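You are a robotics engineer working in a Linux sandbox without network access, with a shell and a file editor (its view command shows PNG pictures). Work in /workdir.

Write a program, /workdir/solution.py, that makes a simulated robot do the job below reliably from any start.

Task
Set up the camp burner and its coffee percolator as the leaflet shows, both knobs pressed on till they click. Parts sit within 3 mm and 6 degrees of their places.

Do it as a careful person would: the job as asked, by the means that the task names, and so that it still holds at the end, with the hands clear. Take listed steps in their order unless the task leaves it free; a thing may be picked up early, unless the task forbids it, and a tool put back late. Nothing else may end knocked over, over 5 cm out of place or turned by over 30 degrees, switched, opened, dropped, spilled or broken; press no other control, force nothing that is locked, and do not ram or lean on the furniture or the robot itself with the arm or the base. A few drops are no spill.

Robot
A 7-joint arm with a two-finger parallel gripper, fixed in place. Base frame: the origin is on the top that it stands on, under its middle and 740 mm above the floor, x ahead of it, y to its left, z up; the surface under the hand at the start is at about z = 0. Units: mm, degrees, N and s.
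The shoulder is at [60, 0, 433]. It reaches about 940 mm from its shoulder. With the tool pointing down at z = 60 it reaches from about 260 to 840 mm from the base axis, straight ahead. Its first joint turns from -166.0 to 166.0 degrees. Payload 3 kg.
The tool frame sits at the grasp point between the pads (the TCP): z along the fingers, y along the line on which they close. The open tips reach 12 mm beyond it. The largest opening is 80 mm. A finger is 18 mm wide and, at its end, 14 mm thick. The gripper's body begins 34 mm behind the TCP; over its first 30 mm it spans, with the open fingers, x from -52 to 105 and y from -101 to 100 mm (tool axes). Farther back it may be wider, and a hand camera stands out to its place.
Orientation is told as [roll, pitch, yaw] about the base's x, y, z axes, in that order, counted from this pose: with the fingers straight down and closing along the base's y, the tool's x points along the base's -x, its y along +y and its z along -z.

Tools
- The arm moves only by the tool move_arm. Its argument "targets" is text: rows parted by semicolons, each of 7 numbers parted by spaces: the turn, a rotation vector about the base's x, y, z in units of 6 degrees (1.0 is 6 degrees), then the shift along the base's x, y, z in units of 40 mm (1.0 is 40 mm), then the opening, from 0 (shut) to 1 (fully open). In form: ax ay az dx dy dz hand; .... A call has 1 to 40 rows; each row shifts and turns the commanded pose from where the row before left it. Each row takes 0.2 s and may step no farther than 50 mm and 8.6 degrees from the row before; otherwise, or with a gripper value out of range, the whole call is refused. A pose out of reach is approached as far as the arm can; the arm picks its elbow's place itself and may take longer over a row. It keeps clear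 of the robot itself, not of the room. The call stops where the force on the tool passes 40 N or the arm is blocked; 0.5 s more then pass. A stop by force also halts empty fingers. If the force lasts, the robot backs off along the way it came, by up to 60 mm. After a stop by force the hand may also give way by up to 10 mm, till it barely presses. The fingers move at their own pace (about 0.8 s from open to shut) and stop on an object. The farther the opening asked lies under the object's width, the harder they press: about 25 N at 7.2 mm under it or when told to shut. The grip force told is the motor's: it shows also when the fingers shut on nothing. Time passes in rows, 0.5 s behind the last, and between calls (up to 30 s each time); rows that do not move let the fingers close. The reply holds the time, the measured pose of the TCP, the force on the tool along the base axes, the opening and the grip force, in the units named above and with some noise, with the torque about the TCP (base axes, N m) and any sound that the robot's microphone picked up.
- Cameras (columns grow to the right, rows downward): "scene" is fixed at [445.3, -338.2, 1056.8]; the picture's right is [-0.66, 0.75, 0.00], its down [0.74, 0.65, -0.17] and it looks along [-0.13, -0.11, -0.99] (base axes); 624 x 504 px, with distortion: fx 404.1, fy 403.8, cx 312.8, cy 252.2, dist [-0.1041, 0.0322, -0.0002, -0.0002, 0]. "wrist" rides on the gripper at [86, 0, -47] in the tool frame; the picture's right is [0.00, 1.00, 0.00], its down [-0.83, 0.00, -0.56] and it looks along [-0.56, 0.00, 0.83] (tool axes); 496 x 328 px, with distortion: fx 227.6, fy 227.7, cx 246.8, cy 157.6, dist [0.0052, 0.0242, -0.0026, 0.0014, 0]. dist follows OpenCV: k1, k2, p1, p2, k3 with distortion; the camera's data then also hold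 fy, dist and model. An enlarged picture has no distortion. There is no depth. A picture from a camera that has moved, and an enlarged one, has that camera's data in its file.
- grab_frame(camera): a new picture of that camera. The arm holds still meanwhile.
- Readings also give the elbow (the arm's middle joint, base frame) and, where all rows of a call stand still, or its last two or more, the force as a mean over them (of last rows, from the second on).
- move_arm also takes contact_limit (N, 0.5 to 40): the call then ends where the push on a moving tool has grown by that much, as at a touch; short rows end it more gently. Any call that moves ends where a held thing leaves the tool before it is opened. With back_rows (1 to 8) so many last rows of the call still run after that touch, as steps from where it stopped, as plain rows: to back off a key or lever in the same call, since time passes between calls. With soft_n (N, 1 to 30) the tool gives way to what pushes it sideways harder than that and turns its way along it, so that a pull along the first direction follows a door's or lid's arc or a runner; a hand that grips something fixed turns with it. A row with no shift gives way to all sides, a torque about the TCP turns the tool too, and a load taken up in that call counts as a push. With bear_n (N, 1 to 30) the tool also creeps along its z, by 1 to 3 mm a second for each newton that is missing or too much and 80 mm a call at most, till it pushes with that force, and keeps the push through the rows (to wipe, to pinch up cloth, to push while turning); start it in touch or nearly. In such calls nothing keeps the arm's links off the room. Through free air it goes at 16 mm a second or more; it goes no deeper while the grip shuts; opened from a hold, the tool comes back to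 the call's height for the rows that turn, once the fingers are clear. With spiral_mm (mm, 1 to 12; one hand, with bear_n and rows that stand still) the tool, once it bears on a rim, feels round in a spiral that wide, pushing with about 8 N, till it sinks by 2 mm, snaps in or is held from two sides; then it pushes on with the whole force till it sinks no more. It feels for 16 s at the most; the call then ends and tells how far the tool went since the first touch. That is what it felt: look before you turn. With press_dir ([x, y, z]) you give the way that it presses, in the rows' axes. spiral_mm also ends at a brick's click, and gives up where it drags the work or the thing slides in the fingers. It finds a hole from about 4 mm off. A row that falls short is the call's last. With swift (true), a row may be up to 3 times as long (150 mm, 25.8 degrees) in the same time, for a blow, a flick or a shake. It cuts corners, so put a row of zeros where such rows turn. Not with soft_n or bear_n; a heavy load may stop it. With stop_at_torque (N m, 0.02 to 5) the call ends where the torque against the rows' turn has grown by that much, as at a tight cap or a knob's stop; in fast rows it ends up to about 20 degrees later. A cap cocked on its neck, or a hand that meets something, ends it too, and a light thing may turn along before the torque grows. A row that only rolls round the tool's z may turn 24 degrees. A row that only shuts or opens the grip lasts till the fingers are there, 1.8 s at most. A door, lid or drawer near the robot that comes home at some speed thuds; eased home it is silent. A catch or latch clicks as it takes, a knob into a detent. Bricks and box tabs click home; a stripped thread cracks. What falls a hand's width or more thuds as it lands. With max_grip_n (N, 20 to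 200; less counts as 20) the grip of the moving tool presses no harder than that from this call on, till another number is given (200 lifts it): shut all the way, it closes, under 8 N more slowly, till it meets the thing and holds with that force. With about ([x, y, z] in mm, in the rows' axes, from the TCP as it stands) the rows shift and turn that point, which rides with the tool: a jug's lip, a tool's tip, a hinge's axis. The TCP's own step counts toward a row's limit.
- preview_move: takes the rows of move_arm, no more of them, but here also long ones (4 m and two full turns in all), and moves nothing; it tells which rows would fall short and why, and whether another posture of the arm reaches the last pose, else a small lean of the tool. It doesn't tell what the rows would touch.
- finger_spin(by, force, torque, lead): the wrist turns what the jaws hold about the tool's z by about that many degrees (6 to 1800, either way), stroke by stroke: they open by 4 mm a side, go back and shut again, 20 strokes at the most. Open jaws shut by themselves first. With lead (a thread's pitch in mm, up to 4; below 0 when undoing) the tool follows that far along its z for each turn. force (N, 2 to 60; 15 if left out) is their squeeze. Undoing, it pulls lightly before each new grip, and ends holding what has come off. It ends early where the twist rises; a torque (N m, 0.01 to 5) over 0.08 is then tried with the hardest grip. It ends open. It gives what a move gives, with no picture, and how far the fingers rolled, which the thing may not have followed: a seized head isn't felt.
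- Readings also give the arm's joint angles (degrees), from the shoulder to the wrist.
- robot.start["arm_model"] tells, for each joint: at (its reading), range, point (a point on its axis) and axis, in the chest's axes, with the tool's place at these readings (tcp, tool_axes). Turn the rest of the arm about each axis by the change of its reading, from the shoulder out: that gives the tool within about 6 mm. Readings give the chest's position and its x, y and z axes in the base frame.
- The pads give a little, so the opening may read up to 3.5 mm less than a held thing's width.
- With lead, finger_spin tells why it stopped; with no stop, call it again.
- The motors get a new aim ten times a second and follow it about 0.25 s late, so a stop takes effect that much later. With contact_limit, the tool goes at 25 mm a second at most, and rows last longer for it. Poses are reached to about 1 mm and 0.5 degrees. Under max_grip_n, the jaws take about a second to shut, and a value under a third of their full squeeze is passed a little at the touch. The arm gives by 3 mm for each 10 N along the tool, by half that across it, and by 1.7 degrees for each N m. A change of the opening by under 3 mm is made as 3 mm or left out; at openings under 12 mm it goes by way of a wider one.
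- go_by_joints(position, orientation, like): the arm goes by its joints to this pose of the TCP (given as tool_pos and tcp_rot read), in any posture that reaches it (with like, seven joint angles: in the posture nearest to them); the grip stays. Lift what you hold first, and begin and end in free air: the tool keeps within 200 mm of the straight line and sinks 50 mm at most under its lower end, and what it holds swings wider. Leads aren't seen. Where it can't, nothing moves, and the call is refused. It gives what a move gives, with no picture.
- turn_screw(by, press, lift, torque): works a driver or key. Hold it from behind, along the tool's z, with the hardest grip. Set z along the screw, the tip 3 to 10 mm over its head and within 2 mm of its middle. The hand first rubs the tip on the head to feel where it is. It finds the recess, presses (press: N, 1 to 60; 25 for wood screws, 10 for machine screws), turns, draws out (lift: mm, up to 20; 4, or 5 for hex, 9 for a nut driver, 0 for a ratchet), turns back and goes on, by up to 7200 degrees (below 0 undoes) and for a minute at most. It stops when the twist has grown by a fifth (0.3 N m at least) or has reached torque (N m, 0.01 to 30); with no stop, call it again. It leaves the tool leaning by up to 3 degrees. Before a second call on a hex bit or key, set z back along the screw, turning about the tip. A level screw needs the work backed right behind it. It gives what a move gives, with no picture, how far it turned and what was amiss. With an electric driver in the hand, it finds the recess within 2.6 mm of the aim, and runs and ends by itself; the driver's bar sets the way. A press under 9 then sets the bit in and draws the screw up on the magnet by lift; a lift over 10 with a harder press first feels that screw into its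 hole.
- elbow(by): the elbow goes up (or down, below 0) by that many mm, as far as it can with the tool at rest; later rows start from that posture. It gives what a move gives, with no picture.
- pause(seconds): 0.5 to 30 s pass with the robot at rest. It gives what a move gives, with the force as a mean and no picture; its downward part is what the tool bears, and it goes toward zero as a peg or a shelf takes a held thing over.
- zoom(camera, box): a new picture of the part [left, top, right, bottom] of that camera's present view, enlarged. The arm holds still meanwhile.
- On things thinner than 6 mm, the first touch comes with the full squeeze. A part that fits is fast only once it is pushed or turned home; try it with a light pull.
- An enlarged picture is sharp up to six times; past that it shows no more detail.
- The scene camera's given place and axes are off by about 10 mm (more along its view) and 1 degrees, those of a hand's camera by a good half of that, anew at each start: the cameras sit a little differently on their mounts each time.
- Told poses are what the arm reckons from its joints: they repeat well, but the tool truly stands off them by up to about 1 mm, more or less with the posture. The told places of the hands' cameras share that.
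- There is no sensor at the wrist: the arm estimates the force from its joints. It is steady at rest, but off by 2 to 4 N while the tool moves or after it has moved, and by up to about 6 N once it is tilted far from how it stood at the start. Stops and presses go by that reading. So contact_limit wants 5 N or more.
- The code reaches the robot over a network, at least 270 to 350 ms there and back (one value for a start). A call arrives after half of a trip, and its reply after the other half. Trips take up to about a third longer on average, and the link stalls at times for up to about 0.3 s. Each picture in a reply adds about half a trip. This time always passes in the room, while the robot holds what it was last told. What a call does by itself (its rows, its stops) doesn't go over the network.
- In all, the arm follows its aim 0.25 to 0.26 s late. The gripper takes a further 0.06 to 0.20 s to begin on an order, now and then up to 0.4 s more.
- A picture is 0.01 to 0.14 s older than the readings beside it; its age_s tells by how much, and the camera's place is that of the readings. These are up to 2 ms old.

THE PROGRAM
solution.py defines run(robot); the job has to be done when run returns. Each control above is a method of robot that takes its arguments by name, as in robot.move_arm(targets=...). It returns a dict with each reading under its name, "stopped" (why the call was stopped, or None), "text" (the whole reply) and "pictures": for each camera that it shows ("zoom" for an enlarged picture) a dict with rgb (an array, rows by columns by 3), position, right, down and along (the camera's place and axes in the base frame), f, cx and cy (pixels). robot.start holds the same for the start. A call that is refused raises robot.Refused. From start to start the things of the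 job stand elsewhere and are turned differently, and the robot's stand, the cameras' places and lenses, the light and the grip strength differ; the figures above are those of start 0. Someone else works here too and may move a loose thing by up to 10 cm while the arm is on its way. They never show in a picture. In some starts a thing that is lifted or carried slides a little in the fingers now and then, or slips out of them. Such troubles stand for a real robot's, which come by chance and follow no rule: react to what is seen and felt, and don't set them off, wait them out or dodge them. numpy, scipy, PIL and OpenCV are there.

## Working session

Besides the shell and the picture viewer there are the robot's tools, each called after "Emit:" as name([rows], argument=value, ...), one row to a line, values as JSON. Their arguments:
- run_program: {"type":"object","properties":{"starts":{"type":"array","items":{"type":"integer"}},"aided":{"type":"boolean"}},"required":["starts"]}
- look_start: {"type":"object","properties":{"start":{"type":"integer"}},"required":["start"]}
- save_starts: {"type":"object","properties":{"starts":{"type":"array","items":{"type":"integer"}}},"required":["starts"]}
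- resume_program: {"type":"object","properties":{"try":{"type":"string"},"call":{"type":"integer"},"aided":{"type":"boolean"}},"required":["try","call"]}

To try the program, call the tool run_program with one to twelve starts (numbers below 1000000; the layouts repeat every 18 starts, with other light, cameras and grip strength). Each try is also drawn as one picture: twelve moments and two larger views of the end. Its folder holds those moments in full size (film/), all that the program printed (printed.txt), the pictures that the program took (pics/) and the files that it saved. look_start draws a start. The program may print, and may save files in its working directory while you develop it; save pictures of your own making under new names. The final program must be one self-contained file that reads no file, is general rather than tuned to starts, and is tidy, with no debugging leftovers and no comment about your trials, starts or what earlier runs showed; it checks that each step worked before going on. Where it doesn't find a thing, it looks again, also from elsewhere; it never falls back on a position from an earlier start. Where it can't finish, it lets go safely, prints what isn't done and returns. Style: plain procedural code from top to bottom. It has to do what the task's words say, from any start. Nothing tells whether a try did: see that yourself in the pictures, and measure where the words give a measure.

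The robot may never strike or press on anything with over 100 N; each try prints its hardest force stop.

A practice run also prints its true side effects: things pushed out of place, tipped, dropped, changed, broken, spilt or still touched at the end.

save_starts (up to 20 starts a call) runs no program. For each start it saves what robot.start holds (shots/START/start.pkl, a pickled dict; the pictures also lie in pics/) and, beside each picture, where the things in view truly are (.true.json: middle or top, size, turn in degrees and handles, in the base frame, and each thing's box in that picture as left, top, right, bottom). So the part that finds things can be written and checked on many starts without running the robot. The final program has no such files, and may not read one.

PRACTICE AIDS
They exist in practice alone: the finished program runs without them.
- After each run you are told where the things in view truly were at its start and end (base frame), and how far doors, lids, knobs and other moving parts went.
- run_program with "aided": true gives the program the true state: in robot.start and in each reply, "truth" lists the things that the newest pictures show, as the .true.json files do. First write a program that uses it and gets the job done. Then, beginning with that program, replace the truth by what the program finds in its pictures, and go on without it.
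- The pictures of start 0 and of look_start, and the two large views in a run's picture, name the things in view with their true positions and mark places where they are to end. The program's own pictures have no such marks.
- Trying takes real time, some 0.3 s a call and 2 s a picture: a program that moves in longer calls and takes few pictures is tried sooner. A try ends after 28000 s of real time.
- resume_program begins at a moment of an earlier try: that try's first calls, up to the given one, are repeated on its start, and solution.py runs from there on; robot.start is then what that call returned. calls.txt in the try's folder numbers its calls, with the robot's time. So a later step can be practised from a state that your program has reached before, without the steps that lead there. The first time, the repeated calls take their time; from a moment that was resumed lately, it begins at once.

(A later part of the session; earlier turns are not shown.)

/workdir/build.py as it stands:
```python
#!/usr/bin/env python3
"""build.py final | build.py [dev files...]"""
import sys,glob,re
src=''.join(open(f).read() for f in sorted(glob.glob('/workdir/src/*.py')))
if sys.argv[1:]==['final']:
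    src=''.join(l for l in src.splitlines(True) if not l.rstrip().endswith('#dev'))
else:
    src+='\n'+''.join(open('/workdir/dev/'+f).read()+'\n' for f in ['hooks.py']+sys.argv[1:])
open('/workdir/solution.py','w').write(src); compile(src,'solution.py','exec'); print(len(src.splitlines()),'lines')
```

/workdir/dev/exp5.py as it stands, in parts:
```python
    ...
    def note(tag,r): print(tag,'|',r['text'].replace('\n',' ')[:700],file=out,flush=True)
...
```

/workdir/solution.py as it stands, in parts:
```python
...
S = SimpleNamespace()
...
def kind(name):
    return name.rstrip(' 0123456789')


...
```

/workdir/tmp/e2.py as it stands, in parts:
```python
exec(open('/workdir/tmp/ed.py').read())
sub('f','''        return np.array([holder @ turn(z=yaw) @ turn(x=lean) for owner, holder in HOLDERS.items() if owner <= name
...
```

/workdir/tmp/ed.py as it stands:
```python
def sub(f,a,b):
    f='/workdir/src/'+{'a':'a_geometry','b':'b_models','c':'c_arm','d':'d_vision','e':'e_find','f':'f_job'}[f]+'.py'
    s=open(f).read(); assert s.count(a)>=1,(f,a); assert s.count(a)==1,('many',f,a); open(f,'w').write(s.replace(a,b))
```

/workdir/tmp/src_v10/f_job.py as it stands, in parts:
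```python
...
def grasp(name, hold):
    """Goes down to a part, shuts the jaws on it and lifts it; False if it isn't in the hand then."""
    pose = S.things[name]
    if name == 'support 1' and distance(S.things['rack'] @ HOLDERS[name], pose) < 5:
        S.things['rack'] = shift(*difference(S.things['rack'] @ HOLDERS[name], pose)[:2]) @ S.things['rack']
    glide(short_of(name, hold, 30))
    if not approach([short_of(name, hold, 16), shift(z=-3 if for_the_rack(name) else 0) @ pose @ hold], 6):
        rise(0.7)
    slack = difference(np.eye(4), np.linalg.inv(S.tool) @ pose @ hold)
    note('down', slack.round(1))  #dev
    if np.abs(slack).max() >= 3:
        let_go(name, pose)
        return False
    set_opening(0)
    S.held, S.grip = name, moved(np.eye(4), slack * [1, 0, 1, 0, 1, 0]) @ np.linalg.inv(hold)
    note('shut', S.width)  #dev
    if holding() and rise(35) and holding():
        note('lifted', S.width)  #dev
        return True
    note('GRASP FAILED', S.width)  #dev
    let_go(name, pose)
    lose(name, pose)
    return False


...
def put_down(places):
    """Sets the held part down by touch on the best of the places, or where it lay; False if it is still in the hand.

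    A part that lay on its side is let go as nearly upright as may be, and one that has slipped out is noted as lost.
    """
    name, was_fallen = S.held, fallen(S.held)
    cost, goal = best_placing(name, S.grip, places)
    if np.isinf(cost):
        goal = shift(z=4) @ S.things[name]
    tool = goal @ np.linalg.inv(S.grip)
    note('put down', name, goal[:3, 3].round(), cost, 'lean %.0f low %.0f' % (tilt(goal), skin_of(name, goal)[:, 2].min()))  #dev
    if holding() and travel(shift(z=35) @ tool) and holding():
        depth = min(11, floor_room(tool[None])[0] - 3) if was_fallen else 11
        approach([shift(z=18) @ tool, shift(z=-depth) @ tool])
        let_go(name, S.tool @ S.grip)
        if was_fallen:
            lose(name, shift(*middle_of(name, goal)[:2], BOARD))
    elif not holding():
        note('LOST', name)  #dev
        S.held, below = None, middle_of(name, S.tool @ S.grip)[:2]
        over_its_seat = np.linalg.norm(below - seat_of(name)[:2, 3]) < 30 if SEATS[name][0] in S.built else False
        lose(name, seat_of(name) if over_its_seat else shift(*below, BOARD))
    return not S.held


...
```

```bash
cd /workdir && cp solution.py tmp/solution_v10_final.py && cat > tmp/e3.py <<'E'
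exec(open('/workdir/tmp/ed.py').read())
sub('f','''    note('GRASP FAILED', S.width)  #dev
''','''    note('GRASP FAILED', S.width)  #dev
    print(f"The {kind(name)} didn't come up in the fingers; looking for it again.")
''')
sub('f','''        note('LOST', name)  #dev
''','''        note('LOST', name)  #dev
        print(f'The {kind(name)} slipped out of the fingers; looking for it again.')
''')
E
python3 tmp/e3.py; ./build.py
cat > sumup <<'E'
#!/bin/bash
for r in /workdir/runs/$1_*; do echo $(basename $r) snaps $(grep -c "heard: snap" $r/log.txt) slips $(grep -c "left the tool" $r/log.txt) joints $(grep -c "BY JOINTS" $r/log.txt) blocked $(grep -c "blocked" $r/log.txt) lose: $(grep "LOSE" $r/log.txt | sed 's/.*LOSE//; s/\[.*//' | tr '\n' ',') $(cat $r/printed.txt); done
E
chmod +x sumup
```

```text
2101 lines
```

Emit:
run_program(starts=[149,150,151,152,153,154,155,156,157,158,159,160])

```text
start 149: the program ran to its end; ended at 920 s after 412 calls; force stops 1, the hardest at 40 N; side effects: none; picture: runs/067_start149/film.png
truly, at the start (base frame, mm): camp burner middle [214.0, -485.0, 24.0], turned 84.0 degrees; burner head middle [353.0, -752.0, 21.0], turned 133.0 degrees; burner cap middle [76.0, -818.0, 13.0], turned 15.0 degrees; pot support middle [320.0, -650.0, 35.0], turned 90.0 degrees; pot support middle [270.0, -650.0, 35.0], turned 90.0 degrees; pot support middle [220.0, -650.0, 35.0], turned 90.0 degrees; coffee pot middle [136.0, -338.0, 68.0], turned -179.0 degrees; pump stem middle [200.0, -737.0, 68.0], turned 58.0 degrees; coffee basket middle [281.0, -84.0, 23.0], turned -65.0 degrees; spreader plate middle [370.0, -195.0, 11.0], turned 7.0 degrees; pot lid middle [338.0, -316.0, 19.0], turned 173.0 degrees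; gas knob middle [282.0, -600.0, 16.0], turned 98.0 degrees; lid knob middle [164.0, -661.0, 21.0], turned 32.0 degrees; coffee pot board middle [220.0, -248.0, 4.0], turned 90.0 degrees
truly, at the end (base frame, mm): camp burner middle [214.0, -485.0, 24.0], turned 84.0 degrees; pot support middle [221.0, -448.0, 61.0], turned 54.0 degrees; pot support middle [214.0, -523.0, 61.0], turned -66.0 degrees; pot support middle [153.0, -480.0, 61.0], turned 174.0 degrees; coffee pot middle [197.0, -473.0, 138.0], turned 84.0 degrees; pot lid middle [196.0, -484.0, 203.0], turned 47.0 degrees; gas knob middle [285.0, -493.0, 34.0], turned 2.0 degrees; lid knob middle [196.0, -484.0, 215.0], turned 86.0 degrees; percolator leaflet middle [-96.0, -596.0, 133.0], turned 99.0 degrees; burner board middle [220.0, -707.0, 12.0], turned 90.0 degrees; coffee pot board middle [220.0, -248.0, 4.0], turned 90.0 degrees

start 150: the program ran to its end; ended at 800 s after 371 calls; force stops 0; side effects: none; picture: runs/067_start150/film.png
truly, at the start (base frame, mm): camp burner middle [454.0, -203.0, 24.0], turned 0.0 degrees; burner head middle [223.0, -310.0, 23.0], turned 0.0 degrees; pot support middle [300.0, -320.0, 35.0], turned 0.0 degrees; pot support middle [300.0, -270.0, 35.0], turned 0.0 degrees; pot support middle [300.0, -220.0, 35.0], turned 0.0 degrees; coffee pot middle [666.0, -134.0, 68.0], turned 28.0 degrees; pump stem middle [220.0, -59.0, 64.0], turned -84.0 degrees; coffee basket middle [801.0, -204.0, 27.0], turned -2.0 degrees; spreader plate middle [824.0, -335.0, 14.0], turned -78.0 degrees; pot lid middle [602.0, -303.0, 19.0], turned -88.0 degrees; gas knob middle [369.0, -352.0, 12.0], turned 105.0 degrees; lid knob middle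 [342.0, -169.0, 21.0], turned -106.0 degrees; burner board middle [243.0, -220.0, 12.0], turned 0.0 degrees; percolator leaflet middle [381.0, 90.0, 133.0], turned 5.0 degrees; yellow cloth middle [13.0, -274.0, 19.0], its own corners [[4.0, -279.0, 1.0], [99.0, -268.0, 6.0], [94.0, -253.0, 23.0], [-61.0, -348.0, 1.0]], 29% lying open
truly, at the end (base frame, mm): camp burner middle [454.0, -203.0, 24.0], turned 0.0 degrees; pot support middle [492.0, -207.0, 61.0], turned -30.0 degrees; pot support middle [417.0, -207.0, 61.0], turned -150.0 degrees; pot support middle [454.0, -142.0, 61.0], turned 90.0 degrees; coffee pot middle [464.0, -185.0, 138.0], turned 0.0 degrees; pot lid middle [454.0, -185.0, 203.0], turned -119.0 degrees; gas knob middle [454.0, -275.0, 34.0], turned 16.0 degrees; lid knob middle [454.0, -185.0, 215.0], turned -137.0 degrees; percolator leaflet middle [381.0, 90.0, 133.0], turned 5.0 degrees; burner board middle [243.0, -220.0, 12.0], turned 0.0 degrees; coffee pot board middle [709.0, -206.0, 4.0], turned -2.0 degrees

start 151: the program ran to its end; ended at 798 s after 365 calls; force stops 0; side effects: none; picture: runs/067_start151/film.png
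truly, at the start (base frame, mm): camp burner middle [483.0, -184.0, 24.0], turned 133.0 degrees; burner head middle [701.0, -440.0, 21.0], turned 61.0 degrees; burner cap middle [671.0, -169.0, 13.0], turned 121.0 degrees; pot support middle [688.0, -243.0, 35.0], turned 135.0 degrees; pot support middle [652.0, -278.0, 35.0], turned 135.0 degrees; pot support middle [616.0, -313.0, 35.0], turned 135.0 degrees; coffee pot middle [313.0, -102.0, 68.0], turned 165.0 degrees; pump stem middle [550.0, -314.0, 68.0], turned 136.0 degrees; coffee basket middle [262.0, 42.0, 27.0], turned 135.0 degrees; spreader plate middle [344.0, 165.0, 13.0], turned 57.0 degrees; pot lid middle [426.0, -9.0, 19.0], turned 135.0 degrees; gas knob middle [618.0, -437.0, 16.0], turned -37.0 degrees; lid knob middle [834.0, -325.0, 18.0], turned -112.0 degrees; coffee pot board middle [331.0, -20.0, 4.0], turned 135.0 degrees
truly, at the end (base frame, mm): camp burner middle [483.0, -184.0, 24.0], turned 133.0 degrees; pot support middle [460.0, -154.0, 61.0], turned 103.0 degrees; pot support middle [512.0, -209.0, 61.0], turned -17.0 degrees; pot support middle [438.0, -225.0, 61.0], turned -137.0 degrees; coffee pot middle [462.0, -187.0, 138.0], turned 133.0 degrees; pot lid middle [469.0, -195.0, 203.0], turned 118.0 degrees; gas knob middle [535.0, -134.0, 34.0], turned 37.0 degrees; lid knob middle [469.0, -195.0, 215.0], turned 50.0 degrees; percolator leaflet middle [293.0, -439.0, 133.0], turned 153.0 degrees; burner board middle [657.0, -354.0, 12.0], turned 135.0 degrees; coffee pot board middle [331.0, -20.0, 4.0], turned 135.0 degrees

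start 152: the program ran to its end; ended at 897 s after 424 calls; force stops 0; side effects: none; picture: runs/067_start152/film.png
truly, at the start (base frame, mm): camp burner middle [145.0, -485.0, 24.0], turned 90.0 degrees; burner head middle [290.0, -583.0, 13.0], turned -171.0 degrees; burner cap middle [24.0, -798.0, 13.0], turned -47.0 degrees; pot support middle [275.0, -651.0, 35.0], turned 87.0 degrees; pot support middle [225.0, -649.0, 35.0], turned 87.0 degrees; pot support middle [175.0, -646.0, 35.0], turned 87.0 degrees; coffee pot middle [86.0, -325.0, 68.0], turned 156.0 degrees; pump stem middle [162.0, -707.0, 68.0], turned -160.0 degrees; coffee basket middle [177.0, -156.0, 27.0], turned 89.0 degrees; spreader plate middle [299.0, -139.0, 14.0], turned -3.0 degrees; pot lid middle [287.0, -315.0, 19.0], turned 117.0 degrees; gas knob middle [100.0, -806.0, 16.0], turned 17.0 degrees; lid knob middle [188.0, -807.0, 21.0], turned 25.0 degrees; percolator leaflet middle [-149.0, -585.0, 133.0], turned 89.0 degrees; coffee pot board middle [181.0, -248.0, 4.0], turned 89.0 degrees; burner board middle [172.0, -704.0, 12.0], turned 87.0 degrees
truly, at the end (base frame, mm): camp burner middle [145.0, -485.0, 24.0], turned 90.0 degrees; pot support middle [148.0, -448.0, 61.0], turned 60.0 degrees; pot support middle [148.0, -523.0, 61.0], turned -60.0 degrees; pot support middle [83.0, -485.0, 61.0], turned -180.0 degrees; coffee pot middle [127.0, -474.0, 138.0], turned 90.0 degrees; pot lid middle [127.0, -485.0, 203.0], turned -108.0 degrees; gas knob middle [217.0, -485.0, 34.0], turned -58.0 degrees; lid knob middle [127.0, -485.0, 215.0], turned -96.0 degrees; percolator leaflet middle [-149.0, -585.0, 133.0], turned 89.0 degrees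; burner board middle [172.0, -704.0, 12.0], turned 87.0 degrees; coffee pot board middle [181.0, -248.0, 4.0], turned 89.0 degrees

start 153: the program ran to its end; ended at 1157 s after 474 calls; force stops 0; side effects: none; picture: runs/067_start153/film.png
truly, at the start (base frame, mm): camp burner middle [199.0, -480.0, 24.0], turned 88.0 degrees; burner head middle [123.0, -719.0, 21.0], turned 3.0 degrees; burner cap middle [75.0, -800.0, 13.0], turned -27.0 degrees; pot support middle [320.0, -650.0, 35.0], turned 90.0 degrees; pot support middle [270.0, -650.0, 35.0], turned 90.0 degrees; pot support middle [220.0, -650.0, 35.0], turned 90.0 degrees; coffee pot middle [150.0, -293.0, 68.0], turned 120.0 degrees; pump stem middle [94.0, -633.0, 68.0], turned -150.0 degrees; coffee basket middle [215.0, -156.0, 27.0], turned 90.0 degrees; spreader plate middle [311.0, -143.0, 14.0], turned -101.0 degrees; pot lid middle [341.0, -315.0, 19.0], turned 141.0 degrees; gas knob middle [266.0, -799.0, 16.0], turned 69.0 degrees; lid knob middle [221.0, -595.0, 21.0], turned -24.0 degrees; coffee pot board middle [220.0, -248.0, 4.0], turned 90.0 degrees
truly, at the end (base frame, mm): camp burner middle [199.0, -480.0, 24.0], turned 88.0 degrees; pot support middle [204.0, -443.0, 61.0], turned 58.0 degrees; pot support middle [201.0, -518.0, 61.0], turned -62.0 degrees; pot support middle [137.0, -478.0, 61.0], turned 178.0 degrees; coffee pot middle [181.0, -468.0, 138.0], turned 88.0 degrees; pot lid middle [181.0, -479.0, 203.0], turned 108.0 degrees; gas knob middle [271.0, -482.0, 34.0], turned -38.0 degrees; lid knob middle [181.0, -479.0, 215.0], turned 48.0 degrees; percolator leaflet middle [-119.0, -488.0, 133.0], turned 87.0 degrees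; burner board middle [220.0, -707.0, 12.0], turned 90.0 degrees; coffee pot board middle [220.0, -248.0, 4.0], turned 90.0 degrees
The pump stem didn't come up in the fingers; looking for it again.

start 154: the program ran to its end; ended at 860 s after 393 calls; force stops 0; side effects: none; picture: runs/067_start154/film.png
truly, at the start (base frame, mm): camp burner middle [189.0, -497.0, 24.0], turned 91.0 degrees; burner head middle [341.0, -737.0, 22.0], turned 147.0 degrees; burner cap middle [197.0, -732.0, 16.0], turned -72.0 degrees; pot support middle [320.0, -662.0, 35.0], turned 87.0 degrees; pot support middle [270.0, -659.0, 35.0], turned 87.0 degrees; pot support middle [220.0, -657.0, 35.0], turned 87.0 degrees; coffee pot middle [128.0, -293.0, 68.0], turned 112.0 degrees; pump stem middle [136.0, -645.0, 68.0], turned 87.0 degrees; spreader plate middle [340.0, -165.0, 14.0], turned -7.0 degrees; pot lid middle [300.0, -334.0, 19.0], turned -152.0 degrees; gas knob middle [180.0, -808.0, 16.0], turned -146.0 degrees; lid knob middle [117.0, -761.0, 21.0], turned -141.0 degrees; coffee pot board middle [204.0, -258.0, 4.0], turned 82.0 degrees
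truly, at the end (base frame, mm): camp burner middle [189.0, -497.0, 24.0], turned 91.0 degrees; pot support middle [192.0, -460.0, 61.0], turned 61.0 degrees; pot support middle [193.0, -534.0, 61.0], turned -58.0 degrees; pot support middle [127.0, -498.0, 61.0], turned -178.0 degrees; coffee pot middle [171.0, -487.0, 138.0], turned 91.0 degrees; pot lid middle [171.0, -498.0, 203.0], turned 164.0 degrees; gas knob middle [261.0, -496.0, 34.0], turned 139.0 degrees; lid knob middle [171.0, -498.0, 215.0], turned -66.0 degrees; burner board middle [217.0, -714.0, 12.0], turned 87.0 degrees; percolator leaflet middle [-124.0, -480.0, 133.0], turned 103.0 degrees; coffee pot board middle [204.0, -258.0, 4.0], turned 82.0 degrees

start 155: the program ran to its end; ended at 925 s after 437 calls; force stops 0; side effects: none; picture: runs/067_start155/film.png
truly, at the start (base frame, mm): camp burner middle [150.0, -481.0, 24.0], turned 93.0 degrees; burner head middle [74.0, -640.0, 21.0], turned 128.0 degrees; burner cap middle [46.0, -743.0, 16.0], turned 61.0 degrees; pot support middle [255.0, -640.0, 35.0], turned 98.0 degrees; pot support middle [205.0, -646.0, 35.0], turned 98.0 degrees; pot support middle [155.0, -653.0, 35.0], turned 98.0 degrees; coffee pot middle [100.0, -293.0, 68.0], turned 120.0 degrees; pump stem middle [158.0, -777.0, 68.0], turned 98.0 degrees; coffee basket middle [165.0, -156.0, 27.0], turned 90.0 degrees; spreader plate middle [272.0, -120.0, 14.0], turned 102.0 degrees; pot lid middle [245.0, -308.0, 19.0], turned 90.0 degrees; gas knob middle [288.0, -652.0, 16.0], turned -89.0 degrees; lid knob middle [223.0, -781.0, 21.0], turned 88.0 degrees; percolator leaflet middle [-139.0, -364.0, 133.0], turned 90.0 degrees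; burner board middle [163.0, -710.0, 12.0], turned 98.0 degrees; coffee pot board middle [170.0, -248.0, 4.0], turned 90.0 degrees
truly, at the end (base frame, mm): camp burner middle [150.0, -481.0, 24.0], turned 93.0 degrees; pot support middle [152.0, -443.0, 61.0], turned 63.0 degrees; pot support middle [155.0, -519.0, 61.0], turned -57.0 degrees; pot support middle [88.0, -484.0, 61.0], turned -177.0 degrees; coffee pot middle [131.0, -470.0, 138.0], turned 92.0 degrees; pot lid middle [132.0, -481.0, 203.0], turned 38.0 degrees; gas knob middle [222.0, -477.0, 34.0], turned -87.0 degrees; lid knob middle [132.0, -481.0, 215.0], turned 14.0 degrees; burner board middle [163.0, -710.0, 12.0], turned 98.0 degrees; percolator leaflet middle [-139.0, -364.0, 133.0], turned 90.0 degrees; coffee pot board middle [170.0, -248.0, 4.0], turned 90.0 degrees

start 156: the program ran to its end; ended at 864 s after 393 calls; force stops 1, the hardest at 40 N; side effects: none; picture: runs/067_start156/film.png
truly, at the start (base frame, mm): camp burner middle [162.0, -493.0, 24.0], turned -50.0 degrees; burner head middle [109.0, -308.0, 21.0], turned 135.0 degrees; burner cap middle [-131.0, -339.0, 16.0], turned -62.0 degrees; pot support middle [-16.0, -438.0, 35.0], turned -47.0 degrees; pot support middle [21.0, -404.0, 35.0], turned -47.0 degrees; pot support middle [57.0, -370.0, 35.0], turned -47.0 degrees; coffee pot middle [364.0, -576.0, 68.0], turned -13.0 degrees; pump stem middle [56.0, -243.0, 68.0], turned 16.0 degrees; coffee basket middle [420.0, -717.0, 27.0], turned -43.0 degrees; spreader plate middle [303.0, -758.0, 14.0], turned 12.0 degrees; pot lid middle [231.0, -653.0, 19.0], turned -142.0 degrees; gas knob middle [-72.0, -305.0,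 16.0], turned 172.0 degrees; lid knob middle [6.0, -191.0, 21.0], turned -35.0 degrees; burner board middle [18.0, -328.0, 12.0], turned -47.0 degrees; yellow cloth middle [-185.0, -203.0, 19.0], its own corners [[-194.0, -200.0, 1.0], [-119.0, -259.0, 6.0], [-112.0, -245.0, 23.0], [-290.0, -203.0, 1.0]], 29% lying open
truly, at the end (base frame, mm): camp burner middle [162.0, -493.0, 24.0], turned -50.0 degrees; pot support middle [183.0, -525.0, 61.0], turned -80.0 degrees; pot support middle [135.0, -467.0, 61.0], turned 160.0 degrees; pot support middle [209.0, -453.0, 61.0], turned 40.0 degrees; coffee pot middle [184.0, -491.0, 138.0], turned -51.0 degrees; pot lid middle [176.0, -483.0, 203.0], turned 170.0 degrees; gas knob middle [107.0, -539.0, 34.0], turned -13.0 degrees; lid knob middle [176.0, -483.0, 215.0], turned -29.0 degrees; burner board middle [19.0, -328.0, 12.0], turned -47.0 degrees; percolator leaflet middle [423.0, -266.0, 133.0], turned -34.0 degrees; coffee pot board middle [350.0, -658.0, 4.0], turned -43.0 degrees

start 157: the program ran to its end; ended at 846 s after 391 calls; force stops 0; side effects: none; picture: runs/067_start157/film.png
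truly, at the start (base frame, mm): camp burner middle [479.0, -178.0, 24.0], turned -179.0 degrees; burner head middle [175.0, -314.0, 22.0], turned -123.0 degrees; burner cap middle [164.0, -224.0, 16.0], turned -76.0 degrees; pot support middle [280.0, -337.0, 35.0], turned -8.0 degrees; pot support middle [287.0, -288.0, 35.0], turned -8.0 degrees; pot support middle [294.0, -238.0, 35.0], turned -8.0 degrees; coffee pot middle [656.0, -150.0, 68.0], turned 30.0 degrees; pump stem middle [324.0, -116.0, 68.0], turned -134.0 degrees; coffee basket middle [794.0, -215.0, 27.0], turned 0.0 degrees; spreader plate middle [803.0, -345.0, 14.0], turned -163.0 degrees; pot lid middle [642.0, -295.0, 19.0], turned 0.0 degrees; gas knob middle [174.0, -89.0, 16.0], turned -45.0 degrees; lid knob middle [247.0, -152.0, 21.0], turned -76.0 degrees; percolator leaflet middle [508.0, 75.0, 133.0], turned 3.0 degrees; burner board middle [237.0, -230.0, 12.0], turned -8.0 degrees; coffee pot board middle [702.0, -220.0, 4.0], turned 0.0 degrees
truly, at the end (base frame, mm): camp burner middle [479.0, -178.0, 24.0], turned -179.0 degrees; pot support middle [441.0, -176.0, 61.0], turned 151.0 degrees; pot support middle [516.0, -174.0, 61.0], turned 31.0 degrees; pot support middle [480.0, -239.0, 61.0], turned -89.0 degrees; coffee pot middle [469.0, -197.0, 138.0], turned -179.0 degrees; pot lid middle [480.0, -197.0, 203.0], turned -29.0 degrees; gas knob middle [477.0, -106.0, 34.0], turned 1.0 degrees; lid knob middle [480.0, -197.0, 215.0], turned -60.0 degrees; coffee pot board middle [702.0, -220.0, 4.0], turned 0.0 degrees; percolator leaflet middle [508.0, 75.0, 133.0], turned 3.0 degrees; burner board middle [237.0, -230.0, 12.0], turned -8.0 degrees

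start 158: the program ran to its end; ended at 822 s after 387 calls; force stops 0; side effects: none; picture: runs/067_start158/film.png
truly, at the start (base frame, mm): camp burner middle [461.0, -215.0, 24.0], turned 6.0 degrees; burner head middle [206.0, -298.0, 23.0], turned -3.0 degrees; burner cap middle [140.0, -198.0, 16.0], turned -125.0 degrees; pot support middle [283.0, -312.0, 35.0], turned -3.0 degrees; pot support middle [286.0, -262.0, 35.0], turned -3.0 degrees; pot support middle [288.0, -212.0, 35.0], turned -3.0 degrees; coffee pot middle [663.0, -139.0, 68.0], turned 26.0 degrees; pump stem middle [293.0, -83.0, 68.0], turned 163.0 degrees; coffee basket middle [795.0, -214.0, 27.0], turned -4.0 degrees; spreader plate middle [760.0, -327.0, 14.0], turned 153.0 degrees; pot lid middle [638.0, -283.0, 19.0], turned -4.0 degrees; gas knob middle [229.0, -75.0, 16.0], turned -20.0 degrees; lid knob middle [224.0, -163.0, 21.0], turned 33.0 degrees; burner board middle [231.0, -209.0, 12.0], turned -3.0 degrees
truly, at the end (base frame, mm): camp burner middle [461.0, -215.0, 24.0], turned 6.0 degrees; pot support middle [499.0, -215.0, 61.0], turned -24.0 degrees; pot support middle [424.0, -222.0, 61.0], turned -144.0 degrees; pot support middle [456.0, -154.0, 61.0], turned 96.0 degrees; coffee pot middle [470.0, -196.0, 138.0], turned 6.0 degrees; pot lid middle [459.0, -197.0, 203.0], turned -58.0 degrees; gas knob middle [468.0, -286.0, 34.0], turned -105.0 degrees; lid knob middle [459.0, -197.0, 215.0], turned 113.0 degrees; burner board middle [231.0, -208.0, 12.0], turned -3.0 degrees; percolator leaflet middle [505.0, 140.0, 133.0], turned 3.0 degrees; coffee pot board middle [703.0, -213.0, 4.0], turned -4.0 degrees

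start 159: the simulator could not run this start; take another

start 160: the program ran to its end; ended at 924 s after 419 calls; force stops 0; side effects: none; picture: runs/067_start160/film.png
truly, at the start (base frame, mm): camp burner middle [145.0, -485.0, 24.0], turned 90.0 degrees; burner head middle [118.0, -641.0, 21.0], turned 50.0 degrees; burner cap middle [159.0, -788.0, 16.0], turned -109.0 degrees; pot support middle [283.0, -659.0, 35.0], turned 89.0 degrees; pot support middle [233.0, -658.0, 35.0], turned 89.0 degrees; pot support middle [183.0, -657.0, 35.0], turned 89.0 degrees; coffee pot middle [42.0, -337.0, 68.0], turned 175.0 degrees; pump stem middle [23.0, -808.0, 64.0], turned 157.0 degrees; coffee basket middle [165.0, -156.0, 27.0], turned 90.0 degrees; spreader plate middle [295.0, -162.0, 14.0], turned 148.0 degrees; pot lid middle [249.0, -335.0, 19.0], turned 143.0 degrees; gas knob middle [314.0, -690.0, 16.0], turned 4.0 degrees; lid knob middle [218.0, -608.0, 21.0], turned 100.0 degrees; coffee pot board middle [170.0, -248.0, 4.0], turned 90.0 degrees; burner board middle [182.0, -714.0, 12.0], turned 89.0 degrees
truly, at the end (base frame, mm): camp burner middle [145.0, -485.0, 24.0], turned 90.0 degrees; pot support middle [149.0, -447.0, 61.0], turned 60.0 degrees; pot support middle [148.0, -524.0, 61.0], turned -60.0 degrees; pot support middle [83.0, -486.0, 61.0], turned 180.0 degrees; coffee pot middle [127.0, -474.0, 138.0], turned 90.0 degrees; pot lid middle [126.0, -486.0, 203.0], turned 37.0 degrees; gas knob middle [217.0, -485.0, 34.0], turned 6.0 degrees; lid knob middle [126.0, -486.0, 215.0], turned 84.0 degrees; percolator leaflet middle [-169.0, -454.0, 133.0], turned 83.0 degrees; burner board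 middle [182.0, -714.0, 12.0], turned 89.0 degrees; coffee pot board middle [170.0, -248.0, 4.0], turned 90.0 degrees
```

```bash
cd /workdir; ./sumup 067 2>&1 | cut -c1-200; ls runs/067_start159 2>&1; tail -5 runs/067_start159/log.txt 2>/dev/null| cut -c1-200; for s in 149 156; do grep -B3 -A2 "passed its limit" runs/067_start$s/log.txt | cut -c1-170; done; ./lg 067_start153 560 950 | cut -c1-140 | grep -v touch | head -24
```

```text
067_start149 snaps 2 slips 0 joints 0 blocked 0 lose:
067_start150 snaps 2 slips 0 joints 0 blocked 0 lose:
067_start151 snaps 2 slips 0 joints 0 blocked 0 lose:
067_start152 snaps 2 slips 0 joints 0 blocked 0 lose:
067_start153 snaps 2 slips 1 joints 0 blocked 0 lose: pump stem , pump stem , The pump stem didn't come up in the fingers; looking for it again.
067_start154 snaps 2 slips 0 joints 0 blocked 0 lose:
067_start155 snaps 2 slips 0 joints 0 blocked 0 lose: lid knob ,
067_start156 snaps 2 slips 0 joints 0 blocked 0 lose:
067_start157 snaps 2 slips 0 joints 0 blocked 0 lose:
067_start158 snaps 2 slips 0 joints 0 blocked 0 lose:
067_start160 snaps 2 slips 0 joints 0 blocked 0 lose:
ls: cannot access 'runs/067_start159': No such file or directory
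 162.2  430 c58 p27 sunk [ 0.5 -0.5  1.   0.1 -0.   0. ] [-1.1 -1.1  2.4] 27.0 False
 166.6  434 c61 p28 check gas knob q 0.80 0 [ 0.6 -0.1  0.7  0.2  0.1 -0. ] at [ 286. -493.   27.] tilt 0
 166.6  434 c61 p28 travel [ 285. -492.   79.] 6
 172.9  438 c64 p28   < move_arm [284.9, -492.6, 54.0] [0.1, -1.9, -0.1] 0.0 heard: snap row 5: the force on the tool passed its limit at 40 N (the readings are from afte
 172.9  438 c64 p28 pressed 12 [-0.1 -0.1 -0.1 -0.1 -0.   0. ] [ 0.1 -1.9 -0.1] True
 177.3  442 c67 p29 check gas knob q 0.81 0 [ 0.2  0.3 -0.3  0.2  0.3 -0. ] at [ 285. -492.   26.] tilt 0
 687.0 1052 c317 p90 in hand lid q 0.89 0.89 [-0.2  0.2 -0.1 -0.2 -0.  -0. ] [-0.2  0.2 -0.1 -0.2 -0.  -0. ] at [ 178. -480.  230.] tilt 1
 687.0 1054 c318 p91 target pot q 0.77 [ 0.2  0.4  0.1  0.  -0.   0. ]
 693.1 1059 c321 p91 entry [-0.6 -0.4 -0.6  0.1 -0.   0.4]
 694.9 1062 c322 p91   < move_arm [178.6, -481.3, 216.5] [-1.2, -0.8, 0.1] 24.9 row 4: the force on the tool passed its limit at 40 N (the readings are from after the sto
 694.9 1062 c322 p91 sunk [ 0.7 -0.6  0.1 -0.  -0.1 -0.1] [-1.2 -0.8  0.1] 24.9 False
 699.0 1066 c325 p92 check lid q 0.82 0 [ 0.9 -1.5 -0.3  0.   0.   0. ] at [ 179. -481.  192.] tilt 0
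608 c263 p80 located pump stem .62 [23. -631. 22.] at [72. -632. 24.] tilt 84
642 c270 p84 look pump stem .49 at [71. -633. 24.] tilt 84
672 c279 p85 put down pump stem [143. -685. 16.] 3.4494112404496486 lean 19 low 8
697 c286 p85 LOSE pump stem [161. -678. 68.]
776 c301 p92 located pump stem .76 [139. -687. 65.] at [140. -686. 8.] tilt 0
```

```bash
cd /workdir && ./build.py final && cp solution.py tmp/solution_v10_final.py && rm -rf tmp/src_v10 && cp -r src tmp/src_v10; grep -c "#dev\|note(\|truth\|open(" solution.py; awk 'length>120' solution.py | wc -l; md5sum solution.py
```

```text
1998 lines
0
0
15cbd44219ef143cf63a413c3fdd1315  solution.py
```

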